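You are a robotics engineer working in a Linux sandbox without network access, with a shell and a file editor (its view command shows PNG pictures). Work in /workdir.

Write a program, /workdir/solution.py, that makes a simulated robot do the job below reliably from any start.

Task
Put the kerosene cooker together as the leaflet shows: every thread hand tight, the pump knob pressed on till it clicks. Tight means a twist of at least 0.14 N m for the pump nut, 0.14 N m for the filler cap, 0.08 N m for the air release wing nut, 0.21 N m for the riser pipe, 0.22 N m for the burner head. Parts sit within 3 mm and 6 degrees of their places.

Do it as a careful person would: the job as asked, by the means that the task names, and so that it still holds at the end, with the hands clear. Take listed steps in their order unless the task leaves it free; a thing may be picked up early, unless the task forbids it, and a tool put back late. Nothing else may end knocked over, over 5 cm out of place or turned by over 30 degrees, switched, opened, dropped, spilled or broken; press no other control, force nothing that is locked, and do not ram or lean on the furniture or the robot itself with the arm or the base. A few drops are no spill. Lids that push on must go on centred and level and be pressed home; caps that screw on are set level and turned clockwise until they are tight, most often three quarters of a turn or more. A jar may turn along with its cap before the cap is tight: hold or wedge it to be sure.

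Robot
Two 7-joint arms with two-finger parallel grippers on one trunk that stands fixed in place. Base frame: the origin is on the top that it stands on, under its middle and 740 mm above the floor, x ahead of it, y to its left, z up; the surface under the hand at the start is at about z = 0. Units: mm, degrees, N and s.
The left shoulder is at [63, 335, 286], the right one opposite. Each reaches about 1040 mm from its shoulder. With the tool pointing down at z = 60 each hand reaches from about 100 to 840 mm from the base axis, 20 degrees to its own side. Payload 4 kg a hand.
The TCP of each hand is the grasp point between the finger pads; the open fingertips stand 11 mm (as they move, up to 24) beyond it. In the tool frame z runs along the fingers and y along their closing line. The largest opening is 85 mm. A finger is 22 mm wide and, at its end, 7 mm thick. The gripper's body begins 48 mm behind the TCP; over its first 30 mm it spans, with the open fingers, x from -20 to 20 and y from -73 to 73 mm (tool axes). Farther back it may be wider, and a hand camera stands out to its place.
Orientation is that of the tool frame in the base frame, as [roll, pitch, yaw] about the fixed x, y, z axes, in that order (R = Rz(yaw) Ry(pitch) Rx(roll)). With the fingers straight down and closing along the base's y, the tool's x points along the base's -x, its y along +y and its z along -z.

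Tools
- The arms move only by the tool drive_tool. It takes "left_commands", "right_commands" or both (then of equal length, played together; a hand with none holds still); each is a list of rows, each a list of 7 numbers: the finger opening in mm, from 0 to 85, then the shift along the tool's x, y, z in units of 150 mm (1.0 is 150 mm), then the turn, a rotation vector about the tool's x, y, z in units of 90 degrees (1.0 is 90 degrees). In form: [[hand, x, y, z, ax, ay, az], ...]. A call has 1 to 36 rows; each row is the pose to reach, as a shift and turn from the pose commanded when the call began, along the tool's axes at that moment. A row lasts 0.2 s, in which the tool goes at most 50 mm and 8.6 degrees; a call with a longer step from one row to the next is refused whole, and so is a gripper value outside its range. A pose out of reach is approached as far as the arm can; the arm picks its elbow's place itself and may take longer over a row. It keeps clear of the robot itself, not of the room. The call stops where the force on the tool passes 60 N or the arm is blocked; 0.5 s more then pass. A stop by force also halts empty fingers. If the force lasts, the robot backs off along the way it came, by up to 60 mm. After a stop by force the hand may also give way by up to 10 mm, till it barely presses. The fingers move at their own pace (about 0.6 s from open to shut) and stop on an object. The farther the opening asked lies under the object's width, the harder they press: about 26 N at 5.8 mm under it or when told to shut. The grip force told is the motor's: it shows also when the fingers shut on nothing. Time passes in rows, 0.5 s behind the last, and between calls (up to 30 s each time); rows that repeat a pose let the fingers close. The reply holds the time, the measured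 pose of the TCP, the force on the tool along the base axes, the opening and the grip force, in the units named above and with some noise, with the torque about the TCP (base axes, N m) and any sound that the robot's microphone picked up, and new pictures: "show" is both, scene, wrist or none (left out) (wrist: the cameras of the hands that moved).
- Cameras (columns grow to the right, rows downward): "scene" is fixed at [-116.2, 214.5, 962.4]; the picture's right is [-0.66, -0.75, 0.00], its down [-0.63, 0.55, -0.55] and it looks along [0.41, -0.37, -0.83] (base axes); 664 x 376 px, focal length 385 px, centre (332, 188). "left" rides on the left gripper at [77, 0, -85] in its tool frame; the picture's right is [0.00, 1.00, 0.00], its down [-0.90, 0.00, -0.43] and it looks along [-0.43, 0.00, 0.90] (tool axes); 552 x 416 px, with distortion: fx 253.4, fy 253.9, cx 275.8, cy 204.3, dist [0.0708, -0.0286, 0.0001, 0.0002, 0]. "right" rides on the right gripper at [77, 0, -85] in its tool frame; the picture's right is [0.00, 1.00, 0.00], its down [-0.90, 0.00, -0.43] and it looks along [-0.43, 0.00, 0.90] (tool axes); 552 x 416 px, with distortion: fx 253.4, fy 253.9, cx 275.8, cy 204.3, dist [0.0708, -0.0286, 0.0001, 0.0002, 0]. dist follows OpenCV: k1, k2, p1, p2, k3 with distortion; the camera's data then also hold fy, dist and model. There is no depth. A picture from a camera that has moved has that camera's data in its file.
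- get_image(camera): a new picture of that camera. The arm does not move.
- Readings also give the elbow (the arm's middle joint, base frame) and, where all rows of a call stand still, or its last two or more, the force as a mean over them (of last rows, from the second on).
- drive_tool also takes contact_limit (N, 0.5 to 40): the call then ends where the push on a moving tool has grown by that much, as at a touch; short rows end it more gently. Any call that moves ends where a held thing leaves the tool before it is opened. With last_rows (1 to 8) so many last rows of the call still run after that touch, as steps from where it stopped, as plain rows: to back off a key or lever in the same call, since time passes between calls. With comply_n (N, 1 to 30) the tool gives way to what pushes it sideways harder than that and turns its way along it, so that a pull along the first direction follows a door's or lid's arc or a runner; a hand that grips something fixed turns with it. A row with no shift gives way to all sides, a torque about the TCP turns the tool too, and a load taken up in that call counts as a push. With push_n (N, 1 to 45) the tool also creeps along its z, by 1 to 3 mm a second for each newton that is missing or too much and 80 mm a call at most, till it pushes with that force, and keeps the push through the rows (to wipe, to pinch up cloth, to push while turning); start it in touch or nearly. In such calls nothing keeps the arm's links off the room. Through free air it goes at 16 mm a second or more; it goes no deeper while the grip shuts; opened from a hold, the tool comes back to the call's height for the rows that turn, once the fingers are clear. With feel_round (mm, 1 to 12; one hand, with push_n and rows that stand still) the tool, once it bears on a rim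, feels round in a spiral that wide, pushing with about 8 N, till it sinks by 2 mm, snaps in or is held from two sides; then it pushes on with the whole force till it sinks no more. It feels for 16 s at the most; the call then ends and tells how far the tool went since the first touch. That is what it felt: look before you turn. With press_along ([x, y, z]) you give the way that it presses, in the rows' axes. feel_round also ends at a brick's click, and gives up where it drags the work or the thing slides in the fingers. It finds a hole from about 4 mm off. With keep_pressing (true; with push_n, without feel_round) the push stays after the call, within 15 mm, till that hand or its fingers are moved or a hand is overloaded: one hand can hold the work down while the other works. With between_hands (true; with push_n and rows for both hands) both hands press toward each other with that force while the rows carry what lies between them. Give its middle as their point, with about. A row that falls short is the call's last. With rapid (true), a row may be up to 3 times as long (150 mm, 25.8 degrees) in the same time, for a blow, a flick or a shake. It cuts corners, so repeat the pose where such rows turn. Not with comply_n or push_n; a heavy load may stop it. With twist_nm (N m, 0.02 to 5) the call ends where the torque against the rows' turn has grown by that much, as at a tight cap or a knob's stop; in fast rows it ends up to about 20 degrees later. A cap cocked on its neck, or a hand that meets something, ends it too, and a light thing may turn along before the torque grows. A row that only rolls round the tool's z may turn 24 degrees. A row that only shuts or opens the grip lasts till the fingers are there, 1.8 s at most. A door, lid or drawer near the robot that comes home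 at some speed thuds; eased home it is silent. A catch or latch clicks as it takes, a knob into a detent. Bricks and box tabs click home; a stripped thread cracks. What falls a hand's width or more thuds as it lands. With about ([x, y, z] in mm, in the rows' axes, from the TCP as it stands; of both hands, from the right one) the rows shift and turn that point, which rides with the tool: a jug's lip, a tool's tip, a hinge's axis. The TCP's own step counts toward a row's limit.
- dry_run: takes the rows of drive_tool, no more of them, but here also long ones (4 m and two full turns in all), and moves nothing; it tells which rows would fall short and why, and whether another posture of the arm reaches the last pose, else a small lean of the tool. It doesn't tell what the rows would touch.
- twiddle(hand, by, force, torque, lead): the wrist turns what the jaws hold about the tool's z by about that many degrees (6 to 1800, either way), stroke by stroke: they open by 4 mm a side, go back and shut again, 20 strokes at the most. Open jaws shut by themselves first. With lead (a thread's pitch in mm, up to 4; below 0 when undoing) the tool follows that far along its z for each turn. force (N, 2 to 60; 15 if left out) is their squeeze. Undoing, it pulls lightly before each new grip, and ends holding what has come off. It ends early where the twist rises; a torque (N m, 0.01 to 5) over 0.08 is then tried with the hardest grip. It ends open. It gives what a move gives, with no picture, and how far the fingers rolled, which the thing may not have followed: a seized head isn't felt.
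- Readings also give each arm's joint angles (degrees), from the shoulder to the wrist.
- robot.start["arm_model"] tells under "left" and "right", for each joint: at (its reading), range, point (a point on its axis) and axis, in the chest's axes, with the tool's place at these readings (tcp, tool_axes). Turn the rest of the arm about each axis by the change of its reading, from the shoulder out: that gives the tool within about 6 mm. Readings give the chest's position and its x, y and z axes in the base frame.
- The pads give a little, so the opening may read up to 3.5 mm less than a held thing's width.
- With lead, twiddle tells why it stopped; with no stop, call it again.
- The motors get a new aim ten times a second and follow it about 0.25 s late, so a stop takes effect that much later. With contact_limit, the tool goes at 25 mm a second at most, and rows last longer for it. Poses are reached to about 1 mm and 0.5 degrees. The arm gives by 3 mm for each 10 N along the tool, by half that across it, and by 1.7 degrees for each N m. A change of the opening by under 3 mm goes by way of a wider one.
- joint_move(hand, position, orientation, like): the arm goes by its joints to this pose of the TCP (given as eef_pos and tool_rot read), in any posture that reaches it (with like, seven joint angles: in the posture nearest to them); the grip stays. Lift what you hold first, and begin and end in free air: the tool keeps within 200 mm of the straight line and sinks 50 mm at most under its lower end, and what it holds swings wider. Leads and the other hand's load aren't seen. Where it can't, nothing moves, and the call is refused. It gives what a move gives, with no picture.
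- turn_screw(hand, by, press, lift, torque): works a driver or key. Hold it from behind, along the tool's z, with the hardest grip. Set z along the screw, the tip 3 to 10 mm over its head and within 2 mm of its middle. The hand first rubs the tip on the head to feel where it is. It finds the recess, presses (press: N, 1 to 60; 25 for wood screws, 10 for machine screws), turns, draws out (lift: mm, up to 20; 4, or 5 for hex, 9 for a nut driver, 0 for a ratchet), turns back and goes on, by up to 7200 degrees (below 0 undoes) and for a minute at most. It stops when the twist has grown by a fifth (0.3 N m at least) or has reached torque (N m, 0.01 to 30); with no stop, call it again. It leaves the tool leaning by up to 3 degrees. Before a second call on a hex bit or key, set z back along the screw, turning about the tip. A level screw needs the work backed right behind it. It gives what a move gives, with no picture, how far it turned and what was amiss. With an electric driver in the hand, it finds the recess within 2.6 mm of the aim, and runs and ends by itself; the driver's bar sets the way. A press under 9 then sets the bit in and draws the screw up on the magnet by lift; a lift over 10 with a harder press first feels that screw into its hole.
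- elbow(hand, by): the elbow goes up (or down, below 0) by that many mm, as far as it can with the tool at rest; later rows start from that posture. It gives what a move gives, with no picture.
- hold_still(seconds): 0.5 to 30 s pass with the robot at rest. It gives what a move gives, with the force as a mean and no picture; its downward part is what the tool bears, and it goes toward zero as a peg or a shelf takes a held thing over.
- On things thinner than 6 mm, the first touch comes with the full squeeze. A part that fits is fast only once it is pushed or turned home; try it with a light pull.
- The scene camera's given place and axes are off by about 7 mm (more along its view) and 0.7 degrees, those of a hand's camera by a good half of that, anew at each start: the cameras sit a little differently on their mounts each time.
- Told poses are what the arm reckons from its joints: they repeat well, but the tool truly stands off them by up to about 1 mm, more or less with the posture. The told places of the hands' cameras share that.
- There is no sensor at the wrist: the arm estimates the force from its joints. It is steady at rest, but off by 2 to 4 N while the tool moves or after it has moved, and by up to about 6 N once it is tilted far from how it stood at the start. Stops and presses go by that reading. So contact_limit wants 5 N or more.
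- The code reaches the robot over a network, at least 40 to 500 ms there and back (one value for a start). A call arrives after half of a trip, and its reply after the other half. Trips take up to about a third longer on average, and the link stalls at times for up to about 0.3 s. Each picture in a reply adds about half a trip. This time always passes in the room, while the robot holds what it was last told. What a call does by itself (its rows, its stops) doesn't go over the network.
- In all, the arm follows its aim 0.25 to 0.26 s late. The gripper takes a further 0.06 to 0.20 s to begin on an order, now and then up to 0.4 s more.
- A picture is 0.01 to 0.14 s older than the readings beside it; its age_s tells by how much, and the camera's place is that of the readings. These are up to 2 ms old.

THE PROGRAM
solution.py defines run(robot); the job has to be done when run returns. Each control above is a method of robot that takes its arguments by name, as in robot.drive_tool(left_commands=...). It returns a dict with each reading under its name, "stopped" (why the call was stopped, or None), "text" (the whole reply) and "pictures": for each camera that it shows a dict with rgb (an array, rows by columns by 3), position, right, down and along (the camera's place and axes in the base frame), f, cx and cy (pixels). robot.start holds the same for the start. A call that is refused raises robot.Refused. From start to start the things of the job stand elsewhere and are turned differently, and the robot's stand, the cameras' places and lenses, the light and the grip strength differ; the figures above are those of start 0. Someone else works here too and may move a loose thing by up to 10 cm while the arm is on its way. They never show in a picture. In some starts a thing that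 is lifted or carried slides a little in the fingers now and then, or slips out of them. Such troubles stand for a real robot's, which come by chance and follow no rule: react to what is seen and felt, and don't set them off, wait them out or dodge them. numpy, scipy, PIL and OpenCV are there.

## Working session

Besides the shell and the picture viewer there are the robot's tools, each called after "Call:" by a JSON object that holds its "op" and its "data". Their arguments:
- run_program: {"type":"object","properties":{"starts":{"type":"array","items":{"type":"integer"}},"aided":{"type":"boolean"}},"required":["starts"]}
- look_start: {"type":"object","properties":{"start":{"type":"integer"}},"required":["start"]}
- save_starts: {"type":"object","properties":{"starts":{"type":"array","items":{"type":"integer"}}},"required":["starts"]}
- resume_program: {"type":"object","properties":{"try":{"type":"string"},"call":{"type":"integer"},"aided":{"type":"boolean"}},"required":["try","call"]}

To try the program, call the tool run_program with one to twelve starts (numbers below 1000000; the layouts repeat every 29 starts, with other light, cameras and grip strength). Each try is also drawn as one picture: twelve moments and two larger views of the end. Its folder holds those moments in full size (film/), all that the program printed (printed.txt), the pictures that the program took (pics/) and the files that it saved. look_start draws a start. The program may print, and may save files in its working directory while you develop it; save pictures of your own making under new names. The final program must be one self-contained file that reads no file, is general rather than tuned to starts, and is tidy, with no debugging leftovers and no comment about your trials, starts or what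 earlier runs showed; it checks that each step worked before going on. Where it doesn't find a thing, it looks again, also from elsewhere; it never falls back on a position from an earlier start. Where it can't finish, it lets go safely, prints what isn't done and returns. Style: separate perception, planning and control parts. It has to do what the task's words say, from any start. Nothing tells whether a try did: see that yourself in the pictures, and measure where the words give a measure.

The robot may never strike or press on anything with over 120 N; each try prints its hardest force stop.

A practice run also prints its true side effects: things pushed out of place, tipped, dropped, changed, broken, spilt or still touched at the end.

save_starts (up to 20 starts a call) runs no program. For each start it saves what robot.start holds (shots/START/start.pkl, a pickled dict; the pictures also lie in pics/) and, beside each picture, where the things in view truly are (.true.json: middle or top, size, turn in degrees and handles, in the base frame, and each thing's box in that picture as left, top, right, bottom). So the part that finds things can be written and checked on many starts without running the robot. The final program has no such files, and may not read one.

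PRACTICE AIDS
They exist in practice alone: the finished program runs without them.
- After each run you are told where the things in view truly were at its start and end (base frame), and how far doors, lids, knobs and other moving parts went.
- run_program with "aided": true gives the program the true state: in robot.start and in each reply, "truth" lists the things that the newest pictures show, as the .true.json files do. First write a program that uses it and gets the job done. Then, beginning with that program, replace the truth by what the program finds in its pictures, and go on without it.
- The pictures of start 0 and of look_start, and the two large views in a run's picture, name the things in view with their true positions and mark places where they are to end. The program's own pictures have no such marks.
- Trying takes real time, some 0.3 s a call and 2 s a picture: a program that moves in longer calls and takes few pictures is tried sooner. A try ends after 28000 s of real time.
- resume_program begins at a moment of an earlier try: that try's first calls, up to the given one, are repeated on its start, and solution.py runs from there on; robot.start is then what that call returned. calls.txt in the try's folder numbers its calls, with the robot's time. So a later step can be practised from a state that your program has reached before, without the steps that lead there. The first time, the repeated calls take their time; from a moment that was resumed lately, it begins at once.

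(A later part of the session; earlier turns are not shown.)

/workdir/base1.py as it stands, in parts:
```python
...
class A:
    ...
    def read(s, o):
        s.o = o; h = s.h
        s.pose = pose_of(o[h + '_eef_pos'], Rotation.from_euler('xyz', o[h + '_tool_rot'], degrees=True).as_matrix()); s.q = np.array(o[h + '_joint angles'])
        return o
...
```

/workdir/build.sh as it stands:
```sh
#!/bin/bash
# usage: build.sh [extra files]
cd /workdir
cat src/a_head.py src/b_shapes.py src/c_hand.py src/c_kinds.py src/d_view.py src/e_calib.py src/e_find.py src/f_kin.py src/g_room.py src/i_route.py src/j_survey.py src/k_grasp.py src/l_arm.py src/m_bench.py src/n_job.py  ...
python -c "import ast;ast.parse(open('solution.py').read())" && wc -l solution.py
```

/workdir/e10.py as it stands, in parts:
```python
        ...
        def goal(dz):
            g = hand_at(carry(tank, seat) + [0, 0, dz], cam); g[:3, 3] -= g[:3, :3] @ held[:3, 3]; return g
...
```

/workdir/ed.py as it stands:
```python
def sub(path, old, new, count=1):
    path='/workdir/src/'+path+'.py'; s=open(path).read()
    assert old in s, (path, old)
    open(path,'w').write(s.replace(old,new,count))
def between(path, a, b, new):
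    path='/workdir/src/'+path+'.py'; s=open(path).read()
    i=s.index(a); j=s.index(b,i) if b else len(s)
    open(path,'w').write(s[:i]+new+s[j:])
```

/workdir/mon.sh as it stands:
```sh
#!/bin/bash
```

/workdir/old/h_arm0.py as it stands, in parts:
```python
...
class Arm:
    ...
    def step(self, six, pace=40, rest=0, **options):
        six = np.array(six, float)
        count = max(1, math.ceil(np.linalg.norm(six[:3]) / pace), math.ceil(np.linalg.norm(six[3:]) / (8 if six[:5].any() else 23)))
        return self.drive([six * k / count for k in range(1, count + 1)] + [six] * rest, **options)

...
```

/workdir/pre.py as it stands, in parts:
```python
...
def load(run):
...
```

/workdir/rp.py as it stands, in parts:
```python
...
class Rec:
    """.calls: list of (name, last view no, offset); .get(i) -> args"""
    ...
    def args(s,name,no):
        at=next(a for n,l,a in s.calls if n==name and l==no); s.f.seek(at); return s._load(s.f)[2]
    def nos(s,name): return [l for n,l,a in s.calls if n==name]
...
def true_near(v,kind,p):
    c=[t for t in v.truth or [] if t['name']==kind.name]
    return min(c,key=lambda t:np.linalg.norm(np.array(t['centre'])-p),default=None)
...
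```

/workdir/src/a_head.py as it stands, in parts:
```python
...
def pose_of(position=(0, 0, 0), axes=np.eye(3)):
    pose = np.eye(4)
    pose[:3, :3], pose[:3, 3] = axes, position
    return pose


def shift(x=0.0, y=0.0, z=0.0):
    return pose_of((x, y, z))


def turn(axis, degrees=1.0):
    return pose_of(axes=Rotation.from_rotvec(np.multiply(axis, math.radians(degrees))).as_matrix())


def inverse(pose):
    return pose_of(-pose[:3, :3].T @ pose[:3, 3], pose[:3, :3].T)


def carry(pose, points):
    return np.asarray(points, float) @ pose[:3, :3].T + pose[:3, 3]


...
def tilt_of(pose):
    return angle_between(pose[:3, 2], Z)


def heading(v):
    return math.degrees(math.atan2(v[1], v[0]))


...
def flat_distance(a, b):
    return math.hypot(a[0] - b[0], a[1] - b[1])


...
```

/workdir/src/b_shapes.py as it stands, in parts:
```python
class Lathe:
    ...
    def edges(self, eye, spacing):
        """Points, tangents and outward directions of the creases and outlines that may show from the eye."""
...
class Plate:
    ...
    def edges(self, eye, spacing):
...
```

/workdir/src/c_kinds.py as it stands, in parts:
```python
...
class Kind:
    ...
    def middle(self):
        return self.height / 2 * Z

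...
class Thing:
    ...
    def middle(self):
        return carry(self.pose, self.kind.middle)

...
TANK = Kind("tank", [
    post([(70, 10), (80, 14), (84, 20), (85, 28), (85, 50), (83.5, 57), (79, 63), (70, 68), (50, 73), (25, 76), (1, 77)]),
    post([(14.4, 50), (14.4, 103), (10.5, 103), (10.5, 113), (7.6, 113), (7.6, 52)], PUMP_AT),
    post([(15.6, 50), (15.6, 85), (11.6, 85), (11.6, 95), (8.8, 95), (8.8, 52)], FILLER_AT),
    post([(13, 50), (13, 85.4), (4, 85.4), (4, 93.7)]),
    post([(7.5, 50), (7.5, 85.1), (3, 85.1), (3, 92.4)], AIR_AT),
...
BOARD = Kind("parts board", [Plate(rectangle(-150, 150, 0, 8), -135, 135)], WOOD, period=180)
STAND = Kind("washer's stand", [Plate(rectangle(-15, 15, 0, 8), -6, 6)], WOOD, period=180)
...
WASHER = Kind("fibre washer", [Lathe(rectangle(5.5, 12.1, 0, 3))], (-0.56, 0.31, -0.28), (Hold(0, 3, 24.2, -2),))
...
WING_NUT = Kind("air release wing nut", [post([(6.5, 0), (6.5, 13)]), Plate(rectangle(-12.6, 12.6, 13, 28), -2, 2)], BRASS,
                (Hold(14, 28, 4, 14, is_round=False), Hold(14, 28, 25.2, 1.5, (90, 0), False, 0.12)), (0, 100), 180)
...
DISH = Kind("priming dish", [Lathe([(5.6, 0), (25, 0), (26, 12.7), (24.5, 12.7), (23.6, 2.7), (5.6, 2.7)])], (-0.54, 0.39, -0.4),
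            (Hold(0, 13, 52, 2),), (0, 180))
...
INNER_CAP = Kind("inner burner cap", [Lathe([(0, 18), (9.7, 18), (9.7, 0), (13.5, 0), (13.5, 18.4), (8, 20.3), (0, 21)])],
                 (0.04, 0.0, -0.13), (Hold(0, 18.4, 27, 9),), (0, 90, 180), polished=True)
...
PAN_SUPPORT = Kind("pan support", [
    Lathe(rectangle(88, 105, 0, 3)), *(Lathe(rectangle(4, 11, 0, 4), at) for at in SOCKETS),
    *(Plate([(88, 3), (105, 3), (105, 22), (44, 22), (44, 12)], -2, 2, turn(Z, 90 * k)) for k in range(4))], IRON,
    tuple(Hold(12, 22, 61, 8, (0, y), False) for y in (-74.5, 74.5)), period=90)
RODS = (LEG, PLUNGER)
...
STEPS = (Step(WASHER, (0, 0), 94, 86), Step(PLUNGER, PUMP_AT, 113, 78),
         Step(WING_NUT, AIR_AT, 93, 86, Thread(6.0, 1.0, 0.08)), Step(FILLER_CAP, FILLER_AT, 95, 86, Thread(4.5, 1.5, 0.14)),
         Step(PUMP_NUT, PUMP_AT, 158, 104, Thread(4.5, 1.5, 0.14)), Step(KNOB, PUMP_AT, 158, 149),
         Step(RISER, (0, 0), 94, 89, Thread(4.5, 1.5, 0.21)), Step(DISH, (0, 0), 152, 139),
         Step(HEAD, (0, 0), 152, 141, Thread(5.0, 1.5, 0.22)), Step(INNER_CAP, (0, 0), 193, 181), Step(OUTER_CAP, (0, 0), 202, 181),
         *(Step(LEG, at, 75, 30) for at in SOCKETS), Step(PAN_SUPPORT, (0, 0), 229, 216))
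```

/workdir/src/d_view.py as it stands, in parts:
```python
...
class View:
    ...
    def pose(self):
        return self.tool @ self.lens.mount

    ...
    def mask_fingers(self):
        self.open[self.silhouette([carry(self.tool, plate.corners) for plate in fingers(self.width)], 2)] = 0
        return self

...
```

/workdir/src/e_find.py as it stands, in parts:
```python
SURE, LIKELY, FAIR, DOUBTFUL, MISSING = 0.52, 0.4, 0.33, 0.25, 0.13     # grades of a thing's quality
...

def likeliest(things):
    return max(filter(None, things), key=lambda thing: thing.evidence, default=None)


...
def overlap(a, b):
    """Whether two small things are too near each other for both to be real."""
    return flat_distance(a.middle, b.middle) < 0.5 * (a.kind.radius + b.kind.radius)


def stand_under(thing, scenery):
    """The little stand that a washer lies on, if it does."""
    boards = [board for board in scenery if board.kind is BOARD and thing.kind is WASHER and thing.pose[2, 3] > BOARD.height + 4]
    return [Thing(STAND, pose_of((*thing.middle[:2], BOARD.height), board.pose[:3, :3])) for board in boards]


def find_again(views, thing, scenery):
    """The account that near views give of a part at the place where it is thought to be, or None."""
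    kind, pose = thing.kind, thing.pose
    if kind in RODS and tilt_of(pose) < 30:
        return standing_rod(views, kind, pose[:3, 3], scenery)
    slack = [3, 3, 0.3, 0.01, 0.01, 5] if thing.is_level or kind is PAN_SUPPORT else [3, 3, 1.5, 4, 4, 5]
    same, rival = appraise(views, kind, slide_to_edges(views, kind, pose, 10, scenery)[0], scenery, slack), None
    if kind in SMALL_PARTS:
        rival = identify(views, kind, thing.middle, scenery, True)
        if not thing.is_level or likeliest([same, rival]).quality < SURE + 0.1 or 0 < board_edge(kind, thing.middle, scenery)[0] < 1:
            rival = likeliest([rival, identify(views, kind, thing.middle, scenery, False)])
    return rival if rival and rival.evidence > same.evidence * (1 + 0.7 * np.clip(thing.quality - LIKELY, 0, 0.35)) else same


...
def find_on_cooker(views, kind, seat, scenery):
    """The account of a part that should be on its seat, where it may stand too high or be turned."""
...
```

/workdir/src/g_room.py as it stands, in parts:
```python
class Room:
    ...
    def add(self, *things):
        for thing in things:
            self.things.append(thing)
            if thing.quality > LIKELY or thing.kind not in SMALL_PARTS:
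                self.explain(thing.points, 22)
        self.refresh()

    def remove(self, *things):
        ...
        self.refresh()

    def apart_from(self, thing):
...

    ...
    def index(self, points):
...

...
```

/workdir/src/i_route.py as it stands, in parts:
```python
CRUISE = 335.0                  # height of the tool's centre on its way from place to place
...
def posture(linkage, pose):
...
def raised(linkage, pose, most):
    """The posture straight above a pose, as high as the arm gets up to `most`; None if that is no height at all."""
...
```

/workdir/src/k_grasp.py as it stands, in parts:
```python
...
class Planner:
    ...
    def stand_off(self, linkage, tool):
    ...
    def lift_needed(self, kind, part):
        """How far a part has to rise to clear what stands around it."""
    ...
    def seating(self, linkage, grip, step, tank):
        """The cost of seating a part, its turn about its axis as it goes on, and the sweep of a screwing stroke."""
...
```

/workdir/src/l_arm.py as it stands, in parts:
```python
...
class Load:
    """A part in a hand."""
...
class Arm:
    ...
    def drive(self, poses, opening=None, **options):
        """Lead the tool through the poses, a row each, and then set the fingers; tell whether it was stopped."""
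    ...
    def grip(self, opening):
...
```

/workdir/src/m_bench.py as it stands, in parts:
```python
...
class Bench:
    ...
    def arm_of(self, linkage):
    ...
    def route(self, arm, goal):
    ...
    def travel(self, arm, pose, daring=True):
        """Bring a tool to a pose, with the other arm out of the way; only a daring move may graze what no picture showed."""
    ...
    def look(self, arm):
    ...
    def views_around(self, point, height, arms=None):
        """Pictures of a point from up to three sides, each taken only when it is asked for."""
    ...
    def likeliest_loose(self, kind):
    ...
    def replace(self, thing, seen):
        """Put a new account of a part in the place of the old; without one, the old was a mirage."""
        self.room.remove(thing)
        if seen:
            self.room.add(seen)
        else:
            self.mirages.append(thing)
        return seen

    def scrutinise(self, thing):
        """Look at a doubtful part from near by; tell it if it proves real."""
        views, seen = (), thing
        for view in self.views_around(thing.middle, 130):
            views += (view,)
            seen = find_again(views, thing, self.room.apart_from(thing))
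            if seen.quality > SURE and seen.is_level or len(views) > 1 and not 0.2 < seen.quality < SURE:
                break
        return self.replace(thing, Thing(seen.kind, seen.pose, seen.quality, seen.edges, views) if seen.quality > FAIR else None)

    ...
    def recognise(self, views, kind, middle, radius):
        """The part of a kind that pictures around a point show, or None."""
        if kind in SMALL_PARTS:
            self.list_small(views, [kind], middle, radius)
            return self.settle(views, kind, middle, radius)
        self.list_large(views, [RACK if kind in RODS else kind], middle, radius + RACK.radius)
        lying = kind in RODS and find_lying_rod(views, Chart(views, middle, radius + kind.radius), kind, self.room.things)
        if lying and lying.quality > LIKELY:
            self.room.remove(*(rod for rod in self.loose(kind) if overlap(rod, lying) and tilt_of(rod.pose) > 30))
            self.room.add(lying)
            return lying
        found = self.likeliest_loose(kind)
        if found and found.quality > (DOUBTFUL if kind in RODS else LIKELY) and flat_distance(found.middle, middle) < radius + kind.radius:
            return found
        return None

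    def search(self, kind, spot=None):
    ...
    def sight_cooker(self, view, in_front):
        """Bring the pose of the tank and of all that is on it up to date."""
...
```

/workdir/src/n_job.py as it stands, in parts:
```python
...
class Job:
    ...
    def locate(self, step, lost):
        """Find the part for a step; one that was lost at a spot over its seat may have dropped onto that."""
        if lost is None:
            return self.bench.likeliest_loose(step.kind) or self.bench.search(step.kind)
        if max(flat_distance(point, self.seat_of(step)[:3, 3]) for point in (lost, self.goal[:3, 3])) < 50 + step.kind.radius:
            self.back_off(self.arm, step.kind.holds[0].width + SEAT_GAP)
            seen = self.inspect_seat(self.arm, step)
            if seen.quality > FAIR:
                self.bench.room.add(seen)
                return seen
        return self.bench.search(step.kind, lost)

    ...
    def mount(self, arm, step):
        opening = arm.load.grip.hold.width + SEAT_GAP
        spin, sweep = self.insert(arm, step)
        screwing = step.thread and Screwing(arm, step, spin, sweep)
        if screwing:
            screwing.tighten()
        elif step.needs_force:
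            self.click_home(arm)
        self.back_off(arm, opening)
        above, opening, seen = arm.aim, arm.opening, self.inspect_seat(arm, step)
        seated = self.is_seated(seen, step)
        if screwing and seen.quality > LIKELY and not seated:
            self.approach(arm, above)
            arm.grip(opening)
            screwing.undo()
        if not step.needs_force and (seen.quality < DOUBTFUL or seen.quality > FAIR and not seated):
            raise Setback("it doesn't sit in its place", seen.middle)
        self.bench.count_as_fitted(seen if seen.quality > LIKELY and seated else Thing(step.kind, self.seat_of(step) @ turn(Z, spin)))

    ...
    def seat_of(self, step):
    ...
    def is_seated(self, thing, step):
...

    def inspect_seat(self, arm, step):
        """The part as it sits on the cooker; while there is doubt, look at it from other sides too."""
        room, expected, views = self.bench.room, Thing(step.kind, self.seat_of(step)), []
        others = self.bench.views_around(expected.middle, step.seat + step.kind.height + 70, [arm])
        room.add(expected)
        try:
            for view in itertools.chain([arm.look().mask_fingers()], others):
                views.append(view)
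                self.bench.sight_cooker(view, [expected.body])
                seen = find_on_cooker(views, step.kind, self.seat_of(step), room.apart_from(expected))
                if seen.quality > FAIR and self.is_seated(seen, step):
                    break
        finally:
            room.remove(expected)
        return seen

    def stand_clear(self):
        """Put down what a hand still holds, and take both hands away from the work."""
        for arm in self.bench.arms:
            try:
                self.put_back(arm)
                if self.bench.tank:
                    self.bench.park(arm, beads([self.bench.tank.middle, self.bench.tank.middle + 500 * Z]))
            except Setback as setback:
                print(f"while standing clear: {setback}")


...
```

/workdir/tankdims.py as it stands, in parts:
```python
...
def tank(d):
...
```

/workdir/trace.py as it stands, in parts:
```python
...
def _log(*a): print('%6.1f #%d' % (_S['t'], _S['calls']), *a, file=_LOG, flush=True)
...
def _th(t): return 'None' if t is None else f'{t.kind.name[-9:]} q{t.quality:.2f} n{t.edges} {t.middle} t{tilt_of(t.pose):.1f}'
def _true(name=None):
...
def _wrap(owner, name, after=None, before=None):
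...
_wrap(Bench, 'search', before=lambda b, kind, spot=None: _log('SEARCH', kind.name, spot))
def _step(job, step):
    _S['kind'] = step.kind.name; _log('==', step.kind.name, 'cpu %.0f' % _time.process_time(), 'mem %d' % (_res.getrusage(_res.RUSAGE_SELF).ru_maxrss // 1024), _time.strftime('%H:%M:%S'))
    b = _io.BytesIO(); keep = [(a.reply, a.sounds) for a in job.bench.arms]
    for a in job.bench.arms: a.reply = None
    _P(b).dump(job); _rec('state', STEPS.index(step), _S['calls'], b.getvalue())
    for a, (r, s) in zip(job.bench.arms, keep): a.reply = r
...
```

```bash
cd /workdir; cat > ed2.py <<'E'
from ed import *
sub('n_job', "for point in (lost, self.goal[:3, 3])) < 50", "for point in (lost, self.arm.aim[:3, 3])) < 50")
between('n_job', "    def inspect_seat(self", "    def stand_clear", '''    def inspect_seat(self, arm, step):
        """The part as it sits on the cooker; while there is doubt, look at it from other sides too."""
        room, views = self.bench.room, []
        seen = expected = Thing(step.kind, self.seat_of(step), 0.0)
        at_hand = [arm.look().mask_fingers()] if flat_distance(arm.aim[:3, 3], expected.middle) < 130 else []
        room.add(expected)
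        try:
            for view in itertools.chain(at_hand, self.bench.views_around(expected.middle, step.seat + step.kind.height + 70)):
                views.append(view)
                self.bench.sight_cooker(view, [expected.body])
                seen = find_on_cooker(views, step.kind, self.seat_of(step), room.apart_from(expected))
                if seen.quality > FAIR and self.is_seated(seen, step):
                    break
        finally:
            room.remove(expected)
        return seen

''')
sub('m_bench', "            self.room.add(seen)\n        else:", "            self.room.add(seen, *stand_under(seen, self.room.things))\n        else:")
between('e_find', "def stand_under(", "def find_again(", '''def stand_under(thing, scenery):
    """The little stand that a washer lies on, if it does and that isn't known yet."""
    is_raised = thing.kind is WASHER and BOARD.height + 4 < thing.pose[2, 3] < 2 * BOARD.height + 4
    if not is_raised or any(other.kind is STAND and overlap(other, thing) for other in scenery):
        return []
    return [Thing(STAND, pose_of((*thing.middle[:2], BOARD.height), board.pose[:3, :3])) for board in scenery if board.kind is BOARD]


''')
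E
python ed2.py; ./build.sh trace.py
cat > r7.py <<'E'
exec(open('rp.py').read())
rows={}
for run in sorted(glob.glob('runs/019_start*')):
    R=Rec(run[5:])
    for no in R.nos('find_on_cooker'):
        view,kind,seat,sc=R.args('find_on_cooker',no)
        r=find_on_cooker([view],kind,seat,sc); t=true_near(view,kind,carry(seat,kind.middle))
        ok=t is not None and np.linalg.norm(t['centre']-carry(seat,kind.middle))<3
        rows.setdefault(kind.name,[]).append(f"{r.quality:.2f}{'' if ok else '!'}{'' if np.linalg.norm((r.pose-seat)[:3,3])<2.5 and tilt_of(r.pose)<5 else '^'}")
for k,v in rows.items(): print(k,' '.join(v))
E
cat > r8.py <<'E'
exec(open('rp.py').read())
def show(b,arm,goal):
    t=time.time(); r=b.route(arm,goal); print(r.blocked,r.trespass,[p.pose[:3,3].round() for p in r.postures],'%.1fs'%(time.time()-t))
def job_at(run,k):
    job=Rec(run).job(k); job.arm=job.bench.arms[0]; job.planner.shunned=[]
    for a in job.bench.arms:
        if abs(a.joints[2])>30:
            p=raised(a.linkage,a.aim,CRUISE-a.aim[2,3]); a.aim,a.joints=p.pose,p.joints
    return job
job=job_at('019_start16',9); b=job.bench; th=b.likeliest_loose(INNER_CAP)
for i in range(3):
    plan=job.plan(th,STEPS[9],False); arm=b.arm_of(plan.linkage); goal=job.planner.stand_off(arm.linkage,plan.part@plan.grip.pose)
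    print(arm.side,plan.cost,tilt_of(goal.pose),heading(goal.pose[:3,0])); show(b,arm,goal); job.planner.shunned.append((arm.linkage,goal.pose))
job=job_at('019_start3',7); b=job.bench; th=b.likeliest_loose(DISH)
plan=job.plan(th,STEPS[7],False); arm=b.arm_of(plan.linkage); arm.opening=44.
tool=plan.part@plan.grip.pose; top=raised(arm.linkage,tool,job.planner.lift_needed(DISH,plan.part)); arm.aim,arm.joints=top.pose,top.joints
arm.load=Load(DISH,plan.grip,inverse(plan.grip.pose),plan.part); b.room.remove(th)
cost,spin,sweep=job.planner.seating(arm.linkage,plan.grip,STEPS[7],b.tank.pose)
show(b,arm,posture(arm.linkage,b.tank.pose@shift(0,0,152+25)@turn(Z,spin)@plan.grip.pose))
for k in (0,9,25,3,4,21):
    job=job_at(f'019_start{k}',15); b=job.bench; th=b.likeliest_loose(PAN_SUPPORT); plan=job.plan(th,STEPS[15],False); arm=b.arm_of(plan.linkage)
    print(k,arm.side,plan.cost,plan.spot,plan.grip.merit,plan.grip.pose[:3,3],tilt_of(plan.grip.pose)); show(b,arm,job.planner.stand_off(arm.linkage,plan.part@plan.grip.pose))
job=job_at('019_start1',2); b=job.bench; th=b.likeliest_loose(WING_NUT)
for i in range(5):
    plan=job.plan(th,STEPS[2],False); arm=b.arm_of(plan.linkage); goal=job.planner.stand_off(arm.linkage,plan.part@plan.grip.pose)
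    print(arm.side,plan.cost,tilt_of(goal.pose),heading(goal.pose[:3,0]),plan.spot is None); job.planner.shunned.append((arm.linkage,goal.pose))
E
(python r7.py > tmp/r7.txt 2>&1 &) ; python r8.py; sleep 20; cat tmp/r7.txt; cat p9.py | head -40
```

```text
2417 solution.py
right 11.215506503581453 138.2279253434531 45.70796144405166
False 0.0 [array([ 156., -202.,  335.]), array([ 156., -202.,  128.])] 0.2s
left 12.345938432619807 146.7931395111024 -166.58468837576027
True 0.0 [array([350., 252., 335.]), array([ 221., -257.,  141.])] 0.3s
right 13.315506503581453 138.2279253434531 45.70796144405166
False 0.0 [array([ 156., -202.,  335.]), array([ 156., -202.,  128.])] 0.2s
False 0.0 [array([ 173., -136.,  335.]), array([ 147., -157.,  335.]), array([ 147., -157.,  201.])] 0.4s
0 left 0.5907494525228769 None 0.992 [  0.  -74.5  27.2] 180.0
False 0.0 [array([413.,  77., 147.])] 0.1s
9 left 0.5714580340927014 None 0.992 [  0.  -74.5  27.2] 180.0
False 0.0 [array([ 268., -103.,  335.]), array([355.,  91., 147.])] 0.2s
25 right 0.8814552152354937 None 0.992 [  0.  -74.5  27.2] 180.0
False 0.0 [array([ 439., -391.,  335.]), array([ 429., -219.,  147.])] 0.1s
3 left 0.5074221136662769 None 0.992 [  0.  -74.5  27.2] 180.0
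False 0.0 [array([403., -92., 335.]), array([403., -92., 147.])] 0.2s
4 left 0.3774011713202585 None 0.992 [ 0.  74.5 27.2] 180.0
False 0.0 [array([388., 342., 147.])] 0.0s
21 left 0.5675748446263317 None 0.992 [  0.  -74.5  27.2] 180.0
False 0.0 [array([416., 187., 335.]), array([677., -12., 147.])] 0.2s
left 1.9854436832843603 179.99996378751513 4.9987256894743375 True
left 2.2652667655319396 179.99996378751513 -175.00127431052567 True
left 5.470367206327619 179.99996378751513 4.9987256894743375 True
left 5.363731982172131 179.99996378751513 -85.00127431052901 False
left 5.658589086329907 179.99996378751513 -175.00127431052567 True
fibre washer 0.62 0.55 0.60 0.53 0.53 0.59 0.61 0.59 0.55
pump plunger 0.31 0.35 0.56 0.32 0.45 0.51 0.41 0.45 0.47
air release wing nut 0.45 0.52 0.54 0.39 0.64 0.25 0.28 0.60 0.54
filler cap 0.57 0.55 0.54 0.70 0.69 0.69 0.61 0.58
pump nut 0.53 0.50 0.55 0.50 0.28 0.61 0.56 0.47
pump knob 0.57 0.41 0.61 0.57 0.63 0.69 0.50 0.63
riser pipe 0.58 0.47 0.47 0.47 0.56 0.55 0.55 0.54
priming dish 0.44 0.46 0.56 0.49 0.62 0.68 0.52 0.48
burner head 0.60! 0.51 0.63! 0.66! 0.56 0.71! 0.67! 0.64!
inner burner cap 0.85 0.86 0.68 0.89 0.83 0.88
outer burner cap 0.59 0.63 0.55 0.53 0.65 0.57
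cooker leg 0.54 0.57 0.48 0.40 0.64 0.49 0.39 0.45 0.44 0.43 0.49 0.53 0.61 0.49 0.43 0.58 0.55 0.51 0.52 0.55 0.57 0.60 0.68 0.51
pan support 0.62 0.15! 0.16! 0.61 0.67
exec(open('plib.py').read())
rng=np.random.default_rng(0)
for k,idx,tilt,c in [(9,1,93,(290,-380)),(2,11,90,(50,-550)),(18,1,93,(470,-260)),(3,2,100,(410,-380)),(4,2,100,(280,350)),(0,5,68,(90,-450))]:
    room,L,things=scene(k); tank=next(t for t in things if t.kind is TANK); pl=Planner(room,L); step=STEPS[idx]; kind=step.kind
    print(k,kind.name,'tank',tank.middle,'near',sorted((round(flat_distance(t.middle,c)),t.kind.name[-6:]) for t in things)[:3], 'inland',room.inland[room.index(np.array(c))])
    s=''
    for spin in range(0,360,45):
        th=Thing(kind,settled(kind,shift(*c)@turn(Z,spin)@turn(X,tilt)@shift(*-kind.middle),room.things)); room.add(th); room.refresh(without=th)
        ps=[(l,'LR'[i],round(min(v[0] for v in p.values()),1)) for l in LEANS for h in kind.holds for i,a in enumerate(L) if abs(abs(l)-tilt)<62 for p in [pl.picks(a,th,h,l)] if p]
        p=pl.choose(th,step,tank.pose,tilt+10,None); room.remove(th)
        print('  ',spin,'plan',p and (round(p.cost,1),p.spot is None),len(ps),ps[:5])
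```

```bash
cd /workdir; cat > r7.py <<'E'
exec(open('rp.py').read())
rows={}
NEXT={'fibre washer':[6,1,2,3,11],'pump plunger':[4],'pump nut':[5],'riser pipe':[7],'priming dish':[8],'burner head':[9],'inner burner cap':[10],'outer burner cap':[11,13,15]}
for run in sorted(glob.glob('runs/019_start*')):
    R=Rec(run[5:])
    for no in R.nos('find_on_cooker'):
        view,kind,seat,sc=R.args('find_on_cooker',no)
        tank=next(t for t in sc if t.kind is TANK)
        for k in NEXT.get(kind.name,[]):
            st=STEPS[k]; s2=tank.pose@st.place
            r=find_on_cooker([view],st.kind,s2,sc+[Thing(kind,seat)])
            rows.setdefault(st.kind.name,[]).append(f"{r.quality:.2f}{'' if np.linalg.norm((r.pose-s2)[:3,3])<2.5 and tilt_of(r.pose)<5 else '^'}")
for k,v in rows.items(): print(k,' '.join(v))
E
python r7.py
```

```text
riser pipe 0.32 0.16 0.17 0.15 0.16 0.15 0.24 0.15 0.19
pump plunger 0.09 0.07 0.12 0.00 0.04 0.03 0.00 0.03 0.06
air release wing nut 0.18 0.19^ 0.09 0.25 0.18 0.31 0.31 0.26 0.15
filler cap 0.08 0.09 0.07 0.09 0.07 0.09 0.10 0.12 0.07
cooker leg 0.06 0.07 0.05 0.07 0.06 0.05 0.05 0.14 0.00 0.06 0.08 0.08 0.07 0.05 0.03 0.02 0.09 0.04 0.12 0.06 0.04
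pump nut 0.34 0.25 0.30 0.19 0.32 0.33 0.19 0.32 0.30
pump knob 0.06 0.02 0.05 0.06 0.09^ 0.06 0.09^ 0.05
priming dish 0.07 0.06 0.10 0.04 0.07 0.06 0.06 0.08
burner head 0.09 0.11 0.12 0.06 0.06 0.08 0.10 0.04
inner burner cap 0.07 0.05 0.08 0.05 0.06 0.06 0.07 0.06
outer burner cap 0.18 0.25 0.19 0.28 0.25 0.24
pan support 0.03 0.04 0.04 0.06 0.04 0.02
```

```bash
cd /workdir; cat > ed2.py <<'E'
from ed import *
sub('e_find', "def likeliest(things):", '''def credible(thing):
    """Whether the pictures show a thing well enough; thin rods show few edges."""
    return thing.quality > (DOUBTFUL if thing.kind in RODS else FAIR)


def likeliest(things):''')
sub('m_bench', '''        if found and found.quality > (DOUBTFUL if kind in RODS else LIKELY) and flat_distance(found.middle, middle) < radius + kind.radius:
            return found
        return None
''', '''        return found if found and credible(found) and flat_distance(found.middle, middle) < radius + kind.radius else None
''')
sub('m_bench', "if seen.quality > FAIR else None)", "if credible(seen) else None)")
sub('n_job', "            if seen.quality > FAIR:\n", "            if seen.quality > LIKELY or credible(seen) and not step.thread:\n")
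sub('n_job', "if seen.quality > FAIR and self.is_seated(seen, step):", "if seen.quality > LIKELY and self.is_seated(seen, step):")
sub('n_job', "if not step.needs_force and (seen.quality < DOUBTFUL or seen.quality > FAIR and not seated):", "if not step.needs_force and not (credible(seen) and seated):")
E
python ed2.py
python - <<'E'
s=open('/workdir/trace.py').read()
s=s.replace("def _step(job, step):", '''_wrap(Bench, 'scrutinise', lambda r, b, t: _log('  scrutiny', _th(t), '->', _th(r), r and len(r.views), _true(t.kind.name)))
_wrap(_G, 'follow_up', lambda r, view, t, *a: _log('  followed', _th(r), r and len(r.views)))
def _drop(job, arm, step):
    k = str(STEPS.index(step)); how = _CFG.get('drop', {}).pop(k, None)
    if how is None: return
    tank = job.bench.tank.middle; p = arm.aim[:3, 3]; goal = p + (tank - p) * [1, 1, 0] * how[0]; goal[2] = how[1]
    job.bench.travel(arm, pose_of(goal, arm.aim[:3, :3])); w = arm.opening; load, arm.load = arm.load, None; _log('  FORCED DROP', arm.aim[:3, 3])
    arm.drive([arm.aim] * 2, load.grip.hold.width + 12); arm.load = load; arm.grip(w)
_wrap(Job, 'insert', before=_drop)
def _step(job, step):''')
open('/workdir/trace.py','w').write(s)
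E
./build.sh trace.py; cat mon.sh; echo '{"all":{"time":2300,"setbacks":12}}' > devcfg.json; ls STOP
```

```text
2429 solution.py
#!/bin/bash
ls: cannot access 'STOP': No such file or directory
```

```bash
cd /workdir; cat > devcfg.json <<'E'
{"all":{"time":2100,"setbacks":12},
"5":{"steps":[11,12,13,14,15],"drop":{"11":[0.2,330],"13":[0.5,380],"15":[0.05,150]}},
"6":{"steps":[0,1,2,3],"drop":{"0":[0.3,250],"1":[0.4,300],"2":[0.3,300],"3":[0.2,300]}},
"10":{"steps":[0,6,7,8,9,10],"drop":{"6":[0.3,300],"7":[0.3,300],"8":[0.3,300],"9":[0.3,300],"10":[0.3,300]}},
"11":{"steps":[1,4,5,11,12,13,14,15],"drop":{"1":[0.1,250],"4":[0.3,300],"5":[0.3,300],"14":[0.3,335]}}}
E
cat > watch.sh <<'E'
#!/bin/bash
# stop a batch when several tries crash
for i in $(seq 1 600); do sleep 10; n=$(grep -l Traceback /workdir/runs/$1_start*/log.txt 2>/dev/null | wc -l); if [ "$n" -ge 3 ]; then touch /workdir/STOP; exit; fi; done
E
chmod +x watch.sh; ls runs | tail -3; nohup ./watch.sh 020 >/dev/null 2>&1 &
mkdir -p old/src_020; cp src/* trace.py old/src_020/
```

```text
019_start4
019_start7
019_start9
```

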